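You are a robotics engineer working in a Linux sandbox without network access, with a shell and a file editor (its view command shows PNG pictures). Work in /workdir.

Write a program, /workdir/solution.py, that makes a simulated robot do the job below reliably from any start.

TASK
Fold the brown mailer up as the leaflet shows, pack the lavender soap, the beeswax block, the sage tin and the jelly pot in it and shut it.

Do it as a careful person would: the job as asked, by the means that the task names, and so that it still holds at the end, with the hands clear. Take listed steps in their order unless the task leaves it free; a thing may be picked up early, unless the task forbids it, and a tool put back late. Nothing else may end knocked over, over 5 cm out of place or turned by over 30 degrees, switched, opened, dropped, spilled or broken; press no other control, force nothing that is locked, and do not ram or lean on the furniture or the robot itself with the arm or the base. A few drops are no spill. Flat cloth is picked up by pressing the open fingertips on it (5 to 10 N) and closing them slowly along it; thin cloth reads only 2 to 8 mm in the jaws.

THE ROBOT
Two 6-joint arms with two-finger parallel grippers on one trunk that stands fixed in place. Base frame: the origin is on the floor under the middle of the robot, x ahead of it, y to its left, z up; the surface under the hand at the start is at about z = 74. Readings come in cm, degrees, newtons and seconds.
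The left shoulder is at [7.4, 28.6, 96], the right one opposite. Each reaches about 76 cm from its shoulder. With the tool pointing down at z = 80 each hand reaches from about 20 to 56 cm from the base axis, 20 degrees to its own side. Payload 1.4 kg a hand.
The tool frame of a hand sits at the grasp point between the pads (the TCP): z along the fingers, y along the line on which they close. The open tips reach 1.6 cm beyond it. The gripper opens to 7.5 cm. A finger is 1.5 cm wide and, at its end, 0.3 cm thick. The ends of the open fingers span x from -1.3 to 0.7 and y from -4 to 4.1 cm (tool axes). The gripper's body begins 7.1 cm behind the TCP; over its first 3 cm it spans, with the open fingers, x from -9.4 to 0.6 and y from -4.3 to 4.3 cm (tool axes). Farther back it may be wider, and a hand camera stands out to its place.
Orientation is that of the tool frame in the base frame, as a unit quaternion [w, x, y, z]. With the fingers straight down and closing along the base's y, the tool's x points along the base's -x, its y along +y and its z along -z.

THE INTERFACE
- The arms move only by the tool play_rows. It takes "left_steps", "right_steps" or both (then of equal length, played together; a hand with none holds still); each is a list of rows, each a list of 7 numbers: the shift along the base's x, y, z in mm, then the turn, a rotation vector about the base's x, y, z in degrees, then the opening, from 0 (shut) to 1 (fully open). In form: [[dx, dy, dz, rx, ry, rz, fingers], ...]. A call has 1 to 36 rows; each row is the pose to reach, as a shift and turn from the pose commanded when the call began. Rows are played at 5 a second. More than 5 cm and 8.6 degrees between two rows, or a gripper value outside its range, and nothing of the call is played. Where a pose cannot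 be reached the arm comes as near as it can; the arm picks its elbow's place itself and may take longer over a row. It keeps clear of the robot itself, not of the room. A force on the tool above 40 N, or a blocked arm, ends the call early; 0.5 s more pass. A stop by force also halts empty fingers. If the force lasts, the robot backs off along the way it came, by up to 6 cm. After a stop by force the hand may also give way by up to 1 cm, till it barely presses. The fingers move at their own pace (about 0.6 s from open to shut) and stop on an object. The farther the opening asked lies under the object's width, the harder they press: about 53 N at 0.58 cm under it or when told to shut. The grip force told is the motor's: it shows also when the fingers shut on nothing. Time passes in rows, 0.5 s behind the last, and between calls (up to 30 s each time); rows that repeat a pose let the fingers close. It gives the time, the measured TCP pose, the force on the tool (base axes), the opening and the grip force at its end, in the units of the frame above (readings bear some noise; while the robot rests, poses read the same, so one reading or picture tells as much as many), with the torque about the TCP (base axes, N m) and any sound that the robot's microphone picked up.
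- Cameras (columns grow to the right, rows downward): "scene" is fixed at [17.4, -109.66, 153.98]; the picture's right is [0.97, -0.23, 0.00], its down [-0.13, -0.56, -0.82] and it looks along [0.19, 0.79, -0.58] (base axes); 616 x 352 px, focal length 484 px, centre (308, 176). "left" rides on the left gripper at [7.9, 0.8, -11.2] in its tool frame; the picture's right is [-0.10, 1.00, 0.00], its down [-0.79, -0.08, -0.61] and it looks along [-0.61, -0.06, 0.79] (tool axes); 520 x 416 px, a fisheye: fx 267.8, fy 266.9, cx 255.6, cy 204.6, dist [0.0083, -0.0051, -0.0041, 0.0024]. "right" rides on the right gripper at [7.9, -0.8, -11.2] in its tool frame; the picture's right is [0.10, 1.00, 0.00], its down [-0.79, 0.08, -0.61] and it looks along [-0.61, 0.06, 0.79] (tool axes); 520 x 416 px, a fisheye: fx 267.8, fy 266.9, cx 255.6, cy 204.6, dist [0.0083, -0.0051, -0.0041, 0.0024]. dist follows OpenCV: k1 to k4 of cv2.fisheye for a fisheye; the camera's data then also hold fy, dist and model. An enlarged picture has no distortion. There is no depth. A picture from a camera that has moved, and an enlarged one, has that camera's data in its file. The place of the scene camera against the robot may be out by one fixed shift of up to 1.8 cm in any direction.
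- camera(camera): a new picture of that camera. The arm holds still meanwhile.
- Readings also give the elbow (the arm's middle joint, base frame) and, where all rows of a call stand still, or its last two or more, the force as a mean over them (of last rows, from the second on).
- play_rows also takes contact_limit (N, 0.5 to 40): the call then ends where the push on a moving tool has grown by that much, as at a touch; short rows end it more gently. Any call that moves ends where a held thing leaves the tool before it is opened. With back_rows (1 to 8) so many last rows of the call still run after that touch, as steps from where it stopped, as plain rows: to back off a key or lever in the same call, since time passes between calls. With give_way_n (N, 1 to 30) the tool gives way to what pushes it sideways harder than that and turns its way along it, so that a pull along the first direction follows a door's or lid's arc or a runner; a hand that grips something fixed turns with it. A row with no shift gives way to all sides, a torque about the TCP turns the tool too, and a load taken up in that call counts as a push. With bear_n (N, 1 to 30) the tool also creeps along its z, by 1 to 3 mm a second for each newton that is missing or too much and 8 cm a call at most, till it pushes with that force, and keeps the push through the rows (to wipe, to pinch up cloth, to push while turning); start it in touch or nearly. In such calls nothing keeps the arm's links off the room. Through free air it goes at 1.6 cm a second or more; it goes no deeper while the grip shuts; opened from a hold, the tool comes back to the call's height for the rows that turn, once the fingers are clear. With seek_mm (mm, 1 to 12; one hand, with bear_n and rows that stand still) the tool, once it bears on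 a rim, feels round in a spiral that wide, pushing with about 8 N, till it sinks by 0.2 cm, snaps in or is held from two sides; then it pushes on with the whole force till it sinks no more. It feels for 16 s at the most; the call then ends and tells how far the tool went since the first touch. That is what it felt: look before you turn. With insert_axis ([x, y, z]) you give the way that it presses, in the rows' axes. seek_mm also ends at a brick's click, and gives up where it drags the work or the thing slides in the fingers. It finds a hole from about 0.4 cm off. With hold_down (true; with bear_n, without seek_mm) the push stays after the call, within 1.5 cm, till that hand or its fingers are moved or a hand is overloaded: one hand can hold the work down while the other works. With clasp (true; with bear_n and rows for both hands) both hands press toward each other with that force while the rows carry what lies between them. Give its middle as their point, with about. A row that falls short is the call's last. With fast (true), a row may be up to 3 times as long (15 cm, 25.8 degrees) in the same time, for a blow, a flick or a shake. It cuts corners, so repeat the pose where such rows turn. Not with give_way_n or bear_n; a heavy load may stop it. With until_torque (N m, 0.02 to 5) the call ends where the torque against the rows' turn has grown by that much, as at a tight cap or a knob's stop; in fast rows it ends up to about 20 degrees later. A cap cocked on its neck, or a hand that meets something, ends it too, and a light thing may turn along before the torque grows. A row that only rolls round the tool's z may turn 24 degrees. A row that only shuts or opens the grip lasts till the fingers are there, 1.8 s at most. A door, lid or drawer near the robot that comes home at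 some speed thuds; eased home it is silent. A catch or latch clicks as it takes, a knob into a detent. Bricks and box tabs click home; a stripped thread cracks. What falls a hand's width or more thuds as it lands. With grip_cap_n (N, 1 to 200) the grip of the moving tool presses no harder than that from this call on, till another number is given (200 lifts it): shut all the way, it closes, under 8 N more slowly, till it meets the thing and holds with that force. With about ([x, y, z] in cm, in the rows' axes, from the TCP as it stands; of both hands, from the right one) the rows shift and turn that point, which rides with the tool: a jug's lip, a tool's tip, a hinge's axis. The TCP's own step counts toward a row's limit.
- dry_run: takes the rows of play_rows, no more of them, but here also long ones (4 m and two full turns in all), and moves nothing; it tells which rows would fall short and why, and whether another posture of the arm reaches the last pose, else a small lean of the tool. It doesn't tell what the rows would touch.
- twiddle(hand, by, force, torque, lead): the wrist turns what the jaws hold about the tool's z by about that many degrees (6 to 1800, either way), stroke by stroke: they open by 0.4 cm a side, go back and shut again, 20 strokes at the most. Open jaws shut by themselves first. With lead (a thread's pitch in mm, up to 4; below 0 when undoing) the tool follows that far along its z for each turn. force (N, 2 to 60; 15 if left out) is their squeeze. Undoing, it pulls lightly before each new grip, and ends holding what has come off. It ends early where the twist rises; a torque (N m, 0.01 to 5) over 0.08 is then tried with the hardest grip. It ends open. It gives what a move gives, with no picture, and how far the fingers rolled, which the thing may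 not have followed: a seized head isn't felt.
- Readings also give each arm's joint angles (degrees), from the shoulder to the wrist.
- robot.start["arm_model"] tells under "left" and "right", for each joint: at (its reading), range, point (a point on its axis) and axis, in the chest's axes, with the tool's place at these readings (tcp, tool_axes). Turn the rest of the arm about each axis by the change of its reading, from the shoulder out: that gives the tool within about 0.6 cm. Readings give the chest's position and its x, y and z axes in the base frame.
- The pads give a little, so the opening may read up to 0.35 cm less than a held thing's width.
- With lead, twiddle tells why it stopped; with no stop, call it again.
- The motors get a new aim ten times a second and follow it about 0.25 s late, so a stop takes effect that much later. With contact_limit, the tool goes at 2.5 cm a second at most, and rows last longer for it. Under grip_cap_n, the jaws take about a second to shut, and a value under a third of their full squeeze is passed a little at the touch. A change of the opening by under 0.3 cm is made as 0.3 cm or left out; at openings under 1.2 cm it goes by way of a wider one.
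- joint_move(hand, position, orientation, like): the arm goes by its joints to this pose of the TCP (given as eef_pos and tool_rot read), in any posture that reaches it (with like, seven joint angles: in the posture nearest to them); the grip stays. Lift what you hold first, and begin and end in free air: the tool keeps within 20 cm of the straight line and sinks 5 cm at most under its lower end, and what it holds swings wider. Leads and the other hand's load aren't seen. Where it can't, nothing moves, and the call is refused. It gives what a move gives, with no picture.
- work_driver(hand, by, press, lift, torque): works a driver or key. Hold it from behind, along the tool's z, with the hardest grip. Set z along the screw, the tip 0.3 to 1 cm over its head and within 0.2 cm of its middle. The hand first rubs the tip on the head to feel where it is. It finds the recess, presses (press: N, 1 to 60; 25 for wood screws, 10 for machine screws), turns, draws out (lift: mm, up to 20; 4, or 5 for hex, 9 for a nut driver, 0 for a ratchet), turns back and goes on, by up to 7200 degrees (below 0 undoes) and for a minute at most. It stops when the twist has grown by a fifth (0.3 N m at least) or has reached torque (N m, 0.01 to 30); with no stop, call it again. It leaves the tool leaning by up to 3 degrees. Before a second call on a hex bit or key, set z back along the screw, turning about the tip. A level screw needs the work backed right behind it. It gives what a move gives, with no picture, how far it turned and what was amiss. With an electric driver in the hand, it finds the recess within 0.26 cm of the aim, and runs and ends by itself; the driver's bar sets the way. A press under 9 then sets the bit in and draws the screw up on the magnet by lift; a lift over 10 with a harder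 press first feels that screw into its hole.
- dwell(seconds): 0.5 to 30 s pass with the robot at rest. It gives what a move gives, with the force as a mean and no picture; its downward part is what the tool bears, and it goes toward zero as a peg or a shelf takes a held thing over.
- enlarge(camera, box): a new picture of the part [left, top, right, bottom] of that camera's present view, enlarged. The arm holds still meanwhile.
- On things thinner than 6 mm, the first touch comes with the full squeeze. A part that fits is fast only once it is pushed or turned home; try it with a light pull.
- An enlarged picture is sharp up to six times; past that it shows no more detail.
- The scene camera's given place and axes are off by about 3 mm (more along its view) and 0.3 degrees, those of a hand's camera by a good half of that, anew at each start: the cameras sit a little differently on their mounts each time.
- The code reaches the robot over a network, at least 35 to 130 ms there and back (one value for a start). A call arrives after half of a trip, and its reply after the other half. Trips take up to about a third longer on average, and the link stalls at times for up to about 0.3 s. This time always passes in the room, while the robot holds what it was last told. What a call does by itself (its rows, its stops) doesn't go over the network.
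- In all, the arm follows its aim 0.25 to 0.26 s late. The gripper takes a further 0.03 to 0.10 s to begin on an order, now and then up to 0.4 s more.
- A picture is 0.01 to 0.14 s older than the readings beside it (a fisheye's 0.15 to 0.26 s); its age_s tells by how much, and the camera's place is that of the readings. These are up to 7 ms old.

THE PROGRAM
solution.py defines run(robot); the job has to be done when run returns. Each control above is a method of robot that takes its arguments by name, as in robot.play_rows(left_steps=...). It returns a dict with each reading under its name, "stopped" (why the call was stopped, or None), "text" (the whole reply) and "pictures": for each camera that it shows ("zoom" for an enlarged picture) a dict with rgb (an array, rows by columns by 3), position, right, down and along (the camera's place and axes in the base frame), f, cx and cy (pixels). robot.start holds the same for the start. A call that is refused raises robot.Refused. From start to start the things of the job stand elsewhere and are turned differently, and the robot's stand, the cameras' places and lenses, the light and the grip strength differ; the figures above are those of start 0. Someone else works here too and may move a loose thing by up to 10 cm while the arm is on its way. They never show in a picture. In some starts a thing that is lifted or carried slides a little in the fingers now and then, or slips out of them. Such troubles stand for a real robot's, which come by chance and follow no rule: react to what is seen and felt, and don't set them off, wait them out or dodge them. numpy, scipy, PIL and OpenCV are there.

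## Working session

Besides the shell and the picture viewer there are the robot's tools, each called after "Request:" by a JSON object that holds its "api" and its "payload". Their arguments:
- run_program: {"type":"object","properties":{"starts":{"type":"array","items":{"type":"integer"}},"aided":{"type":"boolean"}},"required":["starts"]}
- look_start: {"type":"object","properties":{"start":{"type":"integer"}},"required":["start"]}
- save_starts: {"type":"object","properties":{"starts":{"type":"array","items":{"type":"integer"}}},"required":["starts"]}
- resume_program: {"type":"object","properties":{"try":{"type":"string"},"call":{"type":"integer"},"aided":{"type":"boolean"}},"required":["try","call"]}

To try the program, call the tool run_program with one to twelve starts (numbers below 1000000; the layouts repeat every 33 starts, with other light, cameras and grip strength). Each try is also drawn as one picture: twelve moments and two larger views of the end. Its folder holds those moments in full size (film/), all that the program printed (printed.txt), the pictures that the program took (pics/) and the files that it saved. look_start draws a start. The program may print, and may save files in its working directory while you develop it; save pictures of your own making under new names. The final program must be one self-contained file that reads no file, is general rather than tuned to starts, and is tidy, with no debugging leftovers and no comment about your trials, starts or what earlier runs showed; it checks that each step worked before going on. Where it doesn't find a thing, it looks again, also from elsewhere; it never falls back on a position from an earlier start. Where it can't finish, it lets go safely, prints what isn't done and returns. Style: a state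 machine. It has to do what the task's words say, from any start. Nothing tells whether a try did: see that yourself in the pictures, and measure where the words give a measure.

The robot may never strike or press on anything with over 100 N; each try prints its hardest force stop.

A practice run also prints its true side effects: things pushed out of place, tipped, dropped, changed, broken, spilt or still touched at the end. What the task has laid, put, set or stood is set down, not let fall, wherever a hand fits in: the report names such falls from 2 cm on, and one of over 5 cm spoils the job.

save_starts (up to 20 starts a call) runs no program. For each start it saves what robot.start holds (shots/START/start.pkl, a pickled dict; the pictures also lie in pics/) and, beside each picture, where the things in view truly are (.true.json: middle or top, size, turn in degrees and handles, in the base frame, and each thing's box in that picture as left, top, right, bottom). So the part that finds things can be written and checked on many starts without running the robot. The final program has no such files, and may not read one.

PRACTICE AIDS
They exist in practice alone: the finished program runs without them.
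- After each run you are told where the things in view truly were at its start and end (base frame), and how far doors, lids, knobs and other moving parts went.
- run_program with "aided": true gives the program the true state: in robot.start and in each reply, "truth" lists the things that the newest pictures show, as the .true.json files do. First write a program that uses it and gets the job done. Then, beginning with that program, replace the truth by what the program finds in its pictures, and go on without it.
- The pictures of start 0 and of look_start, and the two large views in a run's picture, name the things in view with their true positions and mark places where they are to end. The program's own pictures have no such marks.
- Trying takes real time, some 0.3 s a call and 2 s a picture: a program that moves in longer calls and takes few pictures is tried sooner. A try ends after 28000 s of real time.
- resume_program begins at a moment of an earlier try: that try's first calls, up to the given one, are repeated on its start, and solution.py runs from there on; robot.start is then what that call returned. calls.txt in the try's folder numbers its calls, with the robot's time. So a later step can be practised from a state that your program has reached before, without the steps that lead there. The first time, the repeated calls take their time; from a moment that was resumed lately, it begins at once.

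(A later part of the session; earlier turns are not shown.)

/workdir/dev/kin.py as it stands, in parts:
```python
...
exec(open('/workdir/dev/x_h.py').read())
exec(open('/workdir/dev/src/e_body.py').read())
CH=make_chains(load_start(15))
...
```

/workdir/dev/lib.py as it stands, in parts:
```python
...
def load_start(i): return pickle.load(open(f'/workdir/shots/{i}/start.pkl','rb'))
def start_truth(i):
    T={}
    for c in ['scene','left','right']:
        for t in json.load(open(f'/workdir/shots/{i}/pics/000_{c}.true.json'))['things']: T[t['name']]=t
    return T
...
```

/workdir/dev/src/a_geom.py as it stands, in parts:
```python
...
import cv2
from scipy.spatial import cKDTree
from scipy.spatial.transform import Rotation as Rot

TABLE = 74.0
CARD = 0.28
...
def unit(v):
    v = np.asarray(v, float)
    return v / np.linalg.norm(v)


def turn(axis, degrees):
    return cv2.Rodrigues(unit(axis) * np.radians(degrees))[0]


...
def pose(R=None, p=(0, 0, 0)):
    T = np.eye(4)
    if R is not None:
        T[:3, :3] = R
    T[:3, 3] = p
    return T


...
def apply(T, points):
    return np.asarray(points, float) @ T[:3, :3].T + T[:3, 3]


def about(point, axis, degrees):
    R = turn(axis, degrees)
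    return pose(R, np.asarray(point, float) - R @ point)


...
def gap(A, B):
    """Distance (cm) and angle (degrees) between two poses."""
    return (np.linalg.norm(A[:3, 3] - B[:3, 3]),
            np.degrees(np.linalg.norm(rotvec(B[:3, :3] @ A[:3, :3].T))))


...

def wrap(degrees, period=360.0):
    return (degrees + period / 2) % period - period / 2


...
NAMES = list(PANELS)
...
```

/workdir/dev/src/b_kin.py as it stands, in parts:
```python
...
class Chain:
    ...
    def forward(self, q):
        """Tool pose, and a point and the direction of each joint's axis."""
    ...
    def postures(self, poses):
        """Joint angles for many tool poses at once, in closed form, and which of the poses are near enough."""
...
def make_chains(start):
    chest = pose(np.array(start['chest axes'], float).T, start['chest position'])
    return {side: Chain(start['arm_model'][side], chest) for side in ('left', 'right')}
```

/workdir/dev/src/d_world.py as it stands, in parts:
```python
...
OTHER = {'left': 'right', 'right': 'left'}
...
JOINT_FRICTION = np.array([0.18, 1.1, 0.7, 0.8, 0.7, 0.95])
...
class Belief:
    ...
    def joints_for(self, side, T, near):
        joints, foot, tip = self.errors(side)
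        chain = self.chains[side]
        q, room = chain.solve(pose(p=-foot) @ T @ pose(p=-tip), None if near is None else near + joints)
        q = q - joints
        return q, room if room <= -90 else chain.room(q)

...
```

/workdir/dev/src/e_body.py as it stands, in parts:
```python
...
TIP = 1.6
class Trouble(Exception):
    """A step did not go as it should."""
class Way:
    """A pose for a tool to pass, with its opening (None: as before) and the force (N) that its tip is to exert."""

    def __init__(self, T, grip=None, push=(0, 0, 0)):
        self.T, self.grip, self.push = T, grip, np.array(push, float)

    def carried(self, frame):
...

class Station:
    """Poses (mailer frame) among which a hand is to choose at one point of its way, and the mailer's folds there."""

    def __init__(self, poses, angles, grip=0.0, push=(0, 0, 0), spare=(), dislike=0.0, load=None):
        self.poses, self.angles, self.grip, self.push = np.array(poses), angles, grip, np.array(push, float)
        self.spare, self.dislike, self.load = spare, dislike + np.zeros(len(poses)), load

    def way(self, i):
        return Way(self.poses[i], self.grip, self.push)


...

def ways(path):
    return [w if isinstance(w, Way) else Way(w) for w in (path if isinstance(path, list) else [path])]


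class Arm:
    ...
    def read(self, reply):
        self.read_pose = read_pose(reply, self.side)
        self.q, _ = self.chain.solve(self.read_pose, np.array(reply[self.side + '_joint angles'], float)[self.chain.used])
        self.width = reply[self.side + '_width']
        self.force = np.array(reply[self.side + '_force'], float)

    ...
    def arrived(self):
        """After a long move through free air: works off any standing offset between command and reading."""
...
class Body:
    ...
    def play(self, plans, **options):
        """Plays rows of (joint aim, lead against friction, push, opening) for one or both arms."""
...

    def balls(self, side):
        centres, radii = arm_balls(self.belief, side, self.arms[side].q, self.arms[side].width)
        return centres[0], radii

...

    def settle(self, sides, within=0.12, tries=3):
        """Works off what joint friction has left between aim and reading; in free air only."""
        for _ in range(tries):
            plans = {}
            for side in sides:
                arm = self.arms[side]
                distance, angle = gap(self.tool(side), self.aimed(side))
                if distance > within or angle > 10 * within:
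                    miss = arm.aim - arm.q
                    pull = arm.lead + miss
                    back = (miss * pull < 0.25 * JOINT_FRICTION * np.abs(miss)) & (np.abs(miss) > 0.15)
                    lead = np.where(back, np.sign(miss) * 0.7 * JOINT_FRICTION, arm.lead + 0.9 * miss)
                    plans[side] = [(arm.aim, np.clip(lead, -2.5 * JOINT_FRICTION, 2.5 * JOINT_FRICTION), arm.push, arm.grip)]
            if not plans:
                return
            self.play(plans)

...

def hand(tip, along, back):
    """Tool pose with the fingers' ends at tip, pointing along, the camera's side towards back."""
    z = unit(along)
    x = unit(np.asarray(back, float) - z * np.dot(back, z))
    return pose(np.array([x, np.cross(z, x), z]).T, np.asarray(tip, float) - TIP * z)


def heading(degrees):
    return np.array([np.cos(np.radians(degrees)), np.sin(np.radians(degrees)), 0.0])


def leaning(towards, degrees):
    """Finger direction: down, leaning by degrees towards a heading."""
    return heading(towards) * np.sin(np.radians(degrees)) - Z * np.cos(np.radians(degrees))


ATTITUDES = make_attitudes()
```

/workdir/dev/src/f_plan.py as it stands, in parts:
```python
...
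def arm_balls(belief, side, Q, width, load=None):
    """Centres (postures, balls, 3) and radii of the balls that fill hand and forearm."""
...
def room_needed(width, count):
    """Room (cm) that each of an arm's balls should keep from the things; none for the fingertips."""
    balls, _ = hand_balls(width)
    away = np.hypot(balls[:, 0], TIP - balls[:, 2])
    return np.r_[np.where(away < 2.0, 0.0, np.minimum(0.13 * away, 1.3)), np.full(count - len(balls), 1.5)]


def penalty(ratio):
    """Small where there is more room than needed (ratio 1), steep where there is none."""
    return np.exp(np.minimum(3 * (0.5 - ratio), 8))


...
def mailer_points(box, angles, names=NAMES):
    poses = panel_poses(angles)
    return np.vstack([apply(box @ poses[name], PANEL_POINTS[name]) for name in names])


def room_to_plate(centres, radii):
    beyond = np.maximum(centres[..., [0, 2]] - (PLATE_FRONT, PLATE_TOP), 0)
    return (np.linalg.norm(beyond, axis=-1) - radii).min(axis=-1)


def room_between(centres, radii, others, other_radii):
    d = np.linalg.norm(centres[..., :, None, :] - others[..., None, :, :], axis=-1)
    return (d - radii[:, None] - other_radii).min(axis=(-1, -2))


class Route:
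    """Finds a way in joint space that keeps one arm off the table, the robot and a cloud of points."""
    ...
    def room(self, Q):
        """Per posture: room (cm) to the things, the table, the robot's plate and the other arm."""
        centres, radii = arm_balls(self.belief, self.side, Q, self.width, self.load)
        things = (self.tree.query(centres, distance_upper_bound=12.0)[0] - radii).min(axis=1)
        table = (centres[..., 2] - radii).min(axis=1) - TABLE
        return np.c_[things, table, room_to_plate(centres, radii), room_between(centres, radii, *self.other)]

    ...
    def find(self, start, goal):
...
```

View /workdir/dev/m.png

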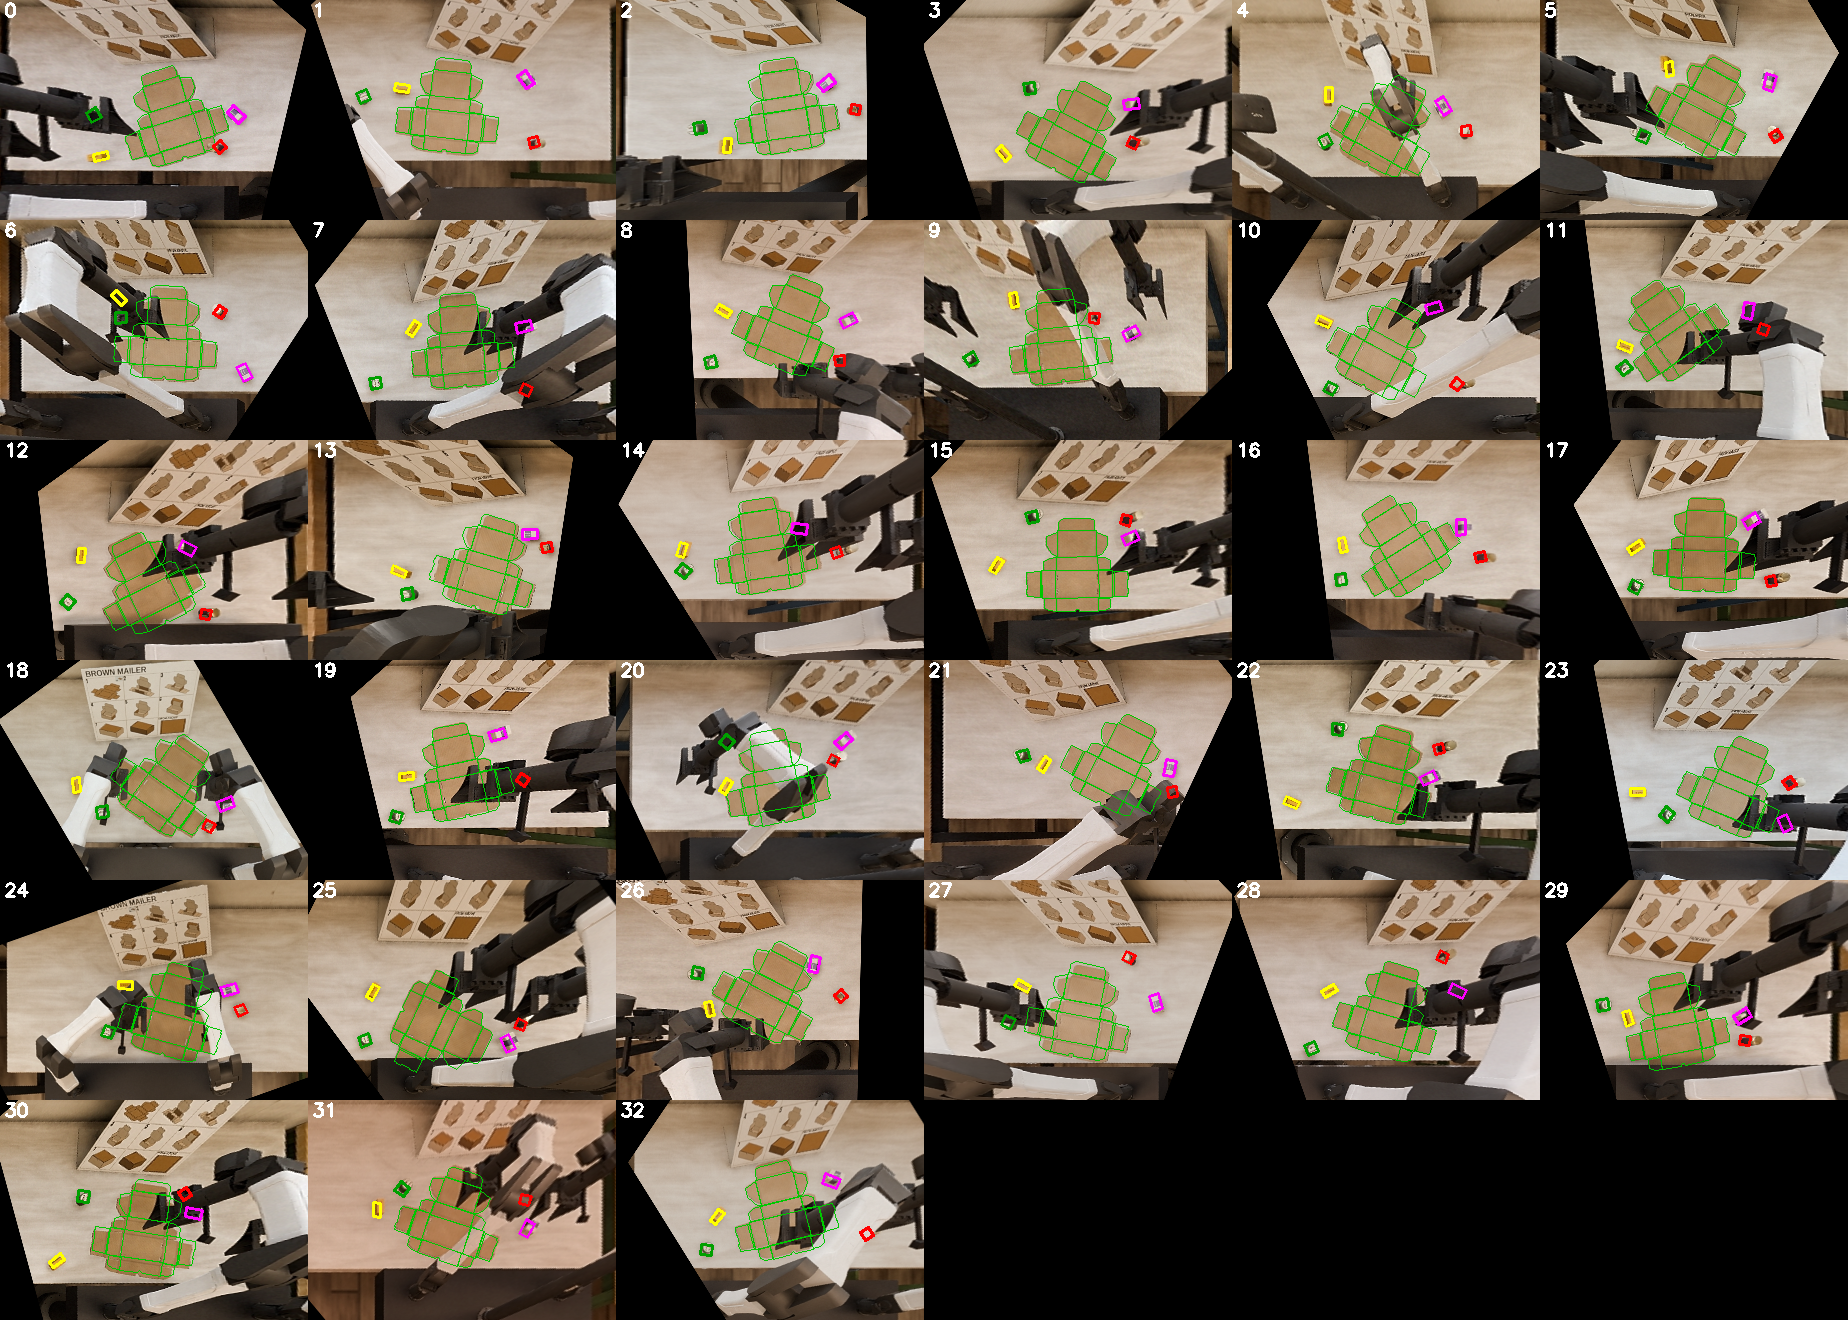

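```bash
cd /workdir/dev; mkdir -p old; cp -r src old/src_058; mv x_e*.py t[0-9]*.py k[1-6].py old/ 2>/dev/null
python3 - <<'E'
import re
s=open('src/e_body.py').read()
# split off planning from Body
a=s.index('class Station:'); z=s.index('def ways(path):')
s=s[:a]+s[z:]
a=s.index('    def balls(self, side):'); z=s.index('    def settle(self, sides')
s=s[:a]+'''    def follow(self, side, path, grip):
        """Takes one arm through these postures."""
        arm = self.arms[side]
        plan, lead = [], arm.lead
        for a, b in zip(path, path[1:]):
            poses = [arm.chain.forward(a + s * (b - a))[0] for s in np.linspace(0, 1, 9)]
            distance, angle = 8 * np.max([gap(A, B) for A, B in zip(poses, poses[1:])], axis=0)
            count = 1 + int(max(distance / 2.6, angle / 6.0))
            for s in np.arange(1, count + 1) / count:
                lead = np.clip(lead + np.clip(3 * (b - a) / count, -0.6, 0.6), -0.85 * JOINT_FRICTION, 0.85 * JOINT_FRICTION)
                plan.append((a + s * (b - a), lead, np.zeros(3)))
            if len(path) > 2:
                plan.append(plan[-1])
        grips = np.linspace(arm.grip, grip, len(plan) + 1)[1:]
        done = self.play({side: [(*row, g) for row, g in zip(plan, grips)]})
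        if done and len(plan) > 5:
            arm.arrived()
        return done

'''+s[z:]
a=s.index('def hand(tip, along, back):')
s=s[:a].rstrip()+'\n'
s=s.replace('''    def __init__(self, T, grip=None, push=(0, 0, 0)):
        self.T, self.grip, self.push = T, grip, np.array(push, float)
''','''    def __init__(self, T, grip=None, push=(0, 0, 0)):
        self.T, self.grip, self.push = T, grip, np.array(push, float)
''')
open('src/e_body.py','w').write(s)
s=open('src/a_geom.py').read()
s=s.replace('''def wrap(degrees''','''def heading(degrees):
    return np.array([np.cos(np.radians(degrees)), np.sin(np.radians(degrees)), 0.0])


def shifted(T, shift):
    return pose(p=shift) @ T


def wrap(degrees''')
s=s.replace("from scipy.spatial import cKDTree\n","from scipy.spatial import cKDTree\nfrom scipy.spatial.distance import cdist\n")
open('src/a_geom.py','w').write(s)
s=open('src/f_plan.py').read()
s=s.replace('''def room_between(centres, radii, others, other_radii):
    d = np.linalg.norm(centres[..., :, None, :] - others[..., None, :, :], axis=-1)
    return (d - radii[:, None] - other_radii).min(axis=(-1, -2))
''','''def room_between(centres, radii, others):
    """Per posture, the room between its balls and other balls (x, y, z, radius)."""
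    room = np.full(len(centres), 50.0)
    for k in np.flatnonzero(radii > 0.5) if len(others) else ():
        room = np.minimum(room, (cdist(centres[:, k], others[:, :3]) - others[:, 3]).min(axis=1) - radii[k])
    return room
''').replace("room_between(centres, radii, *self.other)","room_between(centres, radii, self.other)")
s+='''

# ---------------------------------------------------------------- choosing how a hand stands

AWKWARD = 3.0
NOTHING = np.zeros((0, 4))


def hand(tip, along, back):
    """Tool pose with the fingers' ends at tip, pointing along, the camera's side towards back."""
    z = unit(along)
    x = unit(np.asarray(back, float) - z * np.dot(back, z))
    return pose(np.array([x, np.cross(z, x), z]).T, np.asarray(tip, float) - TIP * z)


def pad(tip, along, back, push, width):
    """The same for the open finger whose inner face leads in the direction of push."""
    T = hand(tip, along, back)
    return T @ pose(p=np.sign(T[:3, 1] @ push) * width / 2 * Y)


def drawn_back(T, distance):
    return T @ pose(p=-distance * Z)


def leaning(towards, degrees):
    """Finger direction: down, leaning by degrees towards a heading."""
    return heading(towards) * np.sin(np.radians(degrees)) - Z * np.cos(np.radians(degrees))


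def slanting(ahead, left):
    """Finger direction: down, leaning by these degrees towards x and towards y."""
    return unit([np.tan(np.radians(ahead)), np.tan(np.radians(left)), -1])


def make_attitudes():
    """Turns of a hand: fingers down or leaning by up to 70 degrees, rolled in steps of 20."""
    return np.array([turn(heading(towards + 90), -lean) @ turn(Z, back) @ np.diag([1.0, -1, -1])
                     for lean in range(0, 71, 10)
                     for towards in np.linspace(0, 360, max(1, round(36 * np.sin(np.radians(lean)))), endpoint=False)
                     for back in range(0, 360, 20)])


ATTITUDES = make_attitudes()


def touching(point, towards, attitudes=ATTITUDES):
    """Poses, one for each attitude, in which the shut fingertips touch this point as they push towards a direction."""
    poses = np.tile(np.eye(4), (len(attitudes), 1, 1))
    proud = np.abs(towards @ attitudes[:, :, :2]) @ (0.6, 0.3)
    poses[:, :3, :3] = attitudes
    poses[:, :3, 3] = point - proud[:, None] * towards - TIP * attitudes[:, :, 2]
    return poses


class Station:
    """Poses (mailer frame) among which a hand is to choose at one point of its way. folds: the fold angles that
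    will have changed by then; spare: the panels that the hand is to touch there."""

    def __init__(self, poses, grip=0.0, push=(0, 0, 0), folds=None, spare=(), dislike=0.0):
        self.poses, self.grip, self.push = np.array(poses), grip, np.array(push, float)
        self.folds, self.spare, self.dislike = folds or {}, spare, dislike + np.zeros(len(poses))

    def way(self, i):
        return Way(self.poses[i], self.grip, self.push)


class Course:
    """The pose that a hand has chosen at each of its stations, and the greatest awkwardness among them."""

    def __init__(self, side, stations, picks, cost):
        self.side, self.stations, self.picks, self.cost = side, stations, picks, cost
        self.ways = [station.way(i) for station, i in zip(stations, picks)]


class Planner(Body):
    """Chooses poses and routes that keep clear of the mailer, the other things and the robot."""

    def __init__(self, robot):
        super().__init__(robot)
        self.cloud = np.array([[200.0, 0, 0]])

    def balls(self, side, Q=None, width=None):
        arm = self.arms[side]
        Q = np.vstack([arm.q, arm.braced(arm.aim, arm.push)]) if Q is None else Q
        centres, radii = arm_balls(self.belief, side, Q, arm.width if width is None else width)
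        balls = np.c_[centres.reshape(-1, 3), np.tile(radii, len(centres))]
        return balls[balls[:, 3] > 0.5]

    def swept(self, course):
        """Balls that fill the room which an arm takes up along its course."""
        box, balls = self.belief.box, []
        for way in course.ways:
            q = self.belief.postures(course.side, box @ way.T[None])[0]
            balls.append(self.balls(course.side, np.vstack([q, self.arms[course.side].braced(q, box[:3, :3] @ way.push)]), way.grip))
        balls = np.vstack(balls)
        return balls[np.unique(np.round(balls * (1, 1, 1, 10)), axis=0, return_index=True)[1]]

    def mailer(self, folds=None, spare=()):
        return mailer_points(self.belief.box, {**self.belief.angles, **(folds or {})}, [name for name in NAMES if name not in spare])

    def awkwardness(self, side, station, others=NOTHING, cloud=NOTHING[:, :3], wanted=True):
        """For each pose of a station, a cost that grows as it nears the joints' ends, the things, the robot or other balls."""
        arm, box = self.arms[side], self.belief.box
        Q, room = self.belief.postures(side, box @ station.poses)
        braced = arm.braced(Q, box[:3, :3] @ station.push)
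        room = np.minimum(room, arm.chain.room(braced) + 2)
        total = np.full(len(Q), np.inf)
        i = np.flatnonzero((room > 3) & np.isfinite(station.dislike) & wanted)
        if not len(i):
            return total
        centres, radii = arm_balls(self.belief, side, Q[i], station.grip)
        need = room_needed(station.grip, len(radii))
        k = need > 0
        card = cKDTree(np.vstack([self.mailer(station.folds, station.spare), cloud])).query(centres[:, k], distance_upper_bound=9.0)[0]
        free = np.minimum(card - CARD / 2, centres[:, k, 2] - TABLE) - radii[k]
        cost = penalty(room[i] / 14) + penalty((free / need[k]).min(axis=1)) + station.dislike[i]
        keep = cost < max(cost.min(), AWKWARD) + 2
        i, cost, centres = i[keep], cost[keep], centres[keep]
        free = cKDTree(self.cloud).query(centres, distance_upper_bound=9.0)[0] - radii
        both = np.concatenate([centres, arm_balls(self.belief, side, braced[i], station.grip)[0]], axis=1), np.r_[radii, radii]
        total[i] = (cost + penalty((free / np.maximum(need, 0.4)).min(axis=1))
                    + penalty((room_between(*both, others) - 1.5) / 3) + penalty((room_to_plate(*both) - 1) / 2))
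        return total

    def plan_rigid(self, side, stations, **surroundings):
        """The course that takes the same pose of each station, with the least awkwardness."""
        costs = []
        for station in stations:
            costs.append(self.awkwardness(side, station, wanted=np.isfinite(costs[-1]) if costs else True, **surroundings))
        best = int(np.argmin(np.mean(costs, axis=0) + np.max(costs, axis=0)))
        return Course(side, stations, [best] * len(stations), max(cost[best] for cost in costs))

    def plan_supple(self, side, stations, **surroundings):
        """The course with the least awkwardness and turning in all."""
        costs = [self.awkwardness(side, station, **surroundings) for station in stations]
        usable = [np.argsort(cost)[:max(1, min(500, np.isfinite(cost).sum()))] for cost in costs]
        quats = [Rot.from_matrix(station.poses[i, :3, :3]).as_quat() for station, i in zip(stations, usable)]
        total, came = costs[0][usable[0]], []
        for k in range(1, len(stations)):
            turned = 2 * np.degrees(np.arccos(np.minimum(np.abs(quats[k - 1] @ quats[k].T), 1)))
            paths = total[:, None] + (turned / 32) ** 2 + np.maximum(turned - 35, 0)
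            came.append(paths.argmin(axis=0))
            total = paths.min(axis=0) + costs[k][usable[k]]
        chain = [int(total.argmin())]
        for step in reversed(came):
            chain.insert(0, step[chain[0]])
        picks = [i[k] for i, k in zip(usable, chain)]
        return Course(side, stations, picks, max(total.min() / len(stations), *(cost[i] for cost, i in zip(costs, picks))))

    def posture(self, side, T):
        q, room = self.belief.joints_for(side, T, None)
        if room < 1.0:
            raise Trouble(f'the {side} hand cannot reach {np.round(T[:3, 3], 1)}')
        return q

    def route(self, side, way, load=None):
        """Postures that take one tool through free air to a pose (base frame); None if no way is found."""
        arm = self.arms[side]
        width = max(arm.grip if way.grip is None else way.grip, arm.width)
        route = Route(self.belief, side, width, np.vstack([self.cloud, self.mailer()]), self.balls(OTHER[side]), load)
        return route.find(arm.aim, self.posture(side, way.T))
'''
open('src/f_plan.py','w').write(s)
E
cat > src/g_things.py <<'E'


# ---------------------------------------------------------------- the goods

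class Thing:
    """One of the goods. Its frame lies in the middle of its underside, x along its length."""

    def __init__(self, name, size, round_):
        self.name, self.size, self.round = name, np.array(size), round_
        self.pose, self.packed = None, False
        if round_:
            rim = np.array([heading(a) for a in range(0, 360, 15)]) * size[0] / 2
        else:
            rim = np.array([np.array([x, y, 0]) * self.size / 2 for s in np.linspace(-1, 1, 11) for t in (-1, 1) for x, y in ((s, t), (t, s))])
        self.shell = np.vstack([rim + z * Z for z in np.linspace(0.3, size[2], 5)] + [rim * k + size[2] * Z for k in (0.3, 0.65)])

    def points(self):
        return apply(self.pose, self.shell)

    def grasps(self, lean):
        """Tool poses (own frame) that take it by its sides with the fingers leaning like this, and how bad each is."""
        along = leaning(0, lean)
        tip = self.size[2] / 2 * Z + 0.7 * along
        tip[2] = max(tip[2], 0.5 + 0.6 * abs(along[0]))
        yaws, tilts = (range(0, 360, 15), (0,)) if self.round else ((0, 180), (0, -6, 6, -12, 12, -18, 18))
        poses = [pose(turn(Z, yaw), abs(np.radians(tilt)) * self.size[1] / 2 * Z) @ about(tip, X, tilt) @ hand(tip, along, -X)
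                 for yaw in yaws for tilt in tilts]
        return np.array(poses), np.array([(tilt / 20) ** 2 for _ in yaws for tilt in tilts])


def make_things():
    return [Thing('jelly pot', (4.3, 4.3, 3.9), True), Thing('sage tin', (4.9, 4.9, 2.4), True),
            Thing('lavender soap', (7.0, 4.4, 2.4), False), Thing('beeswax block', (6.4, 3.2, 2.0), False)]
E
python3 - <<'E'
import sys; sys.path.insert(0,'/workdir/dev')
from lib import *
for n in ('lavender soap','beeswax block','sage tin','jelly pot'):
    print(n,np.array([start_truth(i)[n]['size'] for i in range(33) if n in start_truth(i)]).T.min(1),np.array([start_truth(i)[n]['size'] for i in range(33) if n in start_truth(i)]).T.max(1))
c=make_chains(load_start(15))['left']; print(c.range.T, c.points, c.tool)
E
```

```text
lavender soap [7.  4.4 2.4] [7.  4.4 2.4]
beeswax block [6.4 3.2 2. ] [6.4 3.2 2. ]
sage tin [4.9 4.9 2.4] [4.9 4.9 2.4]
jelly pot [4.3 4.3 3.9] [4.3 4.3 3.9]
[[-148.  -88.    2.  -88.    2. -118.]
 [ 173.  118.  175.   88.  178.  118.]] [[  6.01  30.    91.92]
 [  7.72  28.96  96.01]
 [ 13.83  25.25 121.42]
 [ 35.3   12.22 119.11]
 [ 38.69  10.16 111.72]
 [ 35.31  12.18 108.18]] [[-1.    0.01 -0.   30.88]
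 [ 0.01  1.   -0.01 12.11]
 [ 0.   -0.01 -1.   95.09]
 [ 0.    0.    0.    1.  ]]
```

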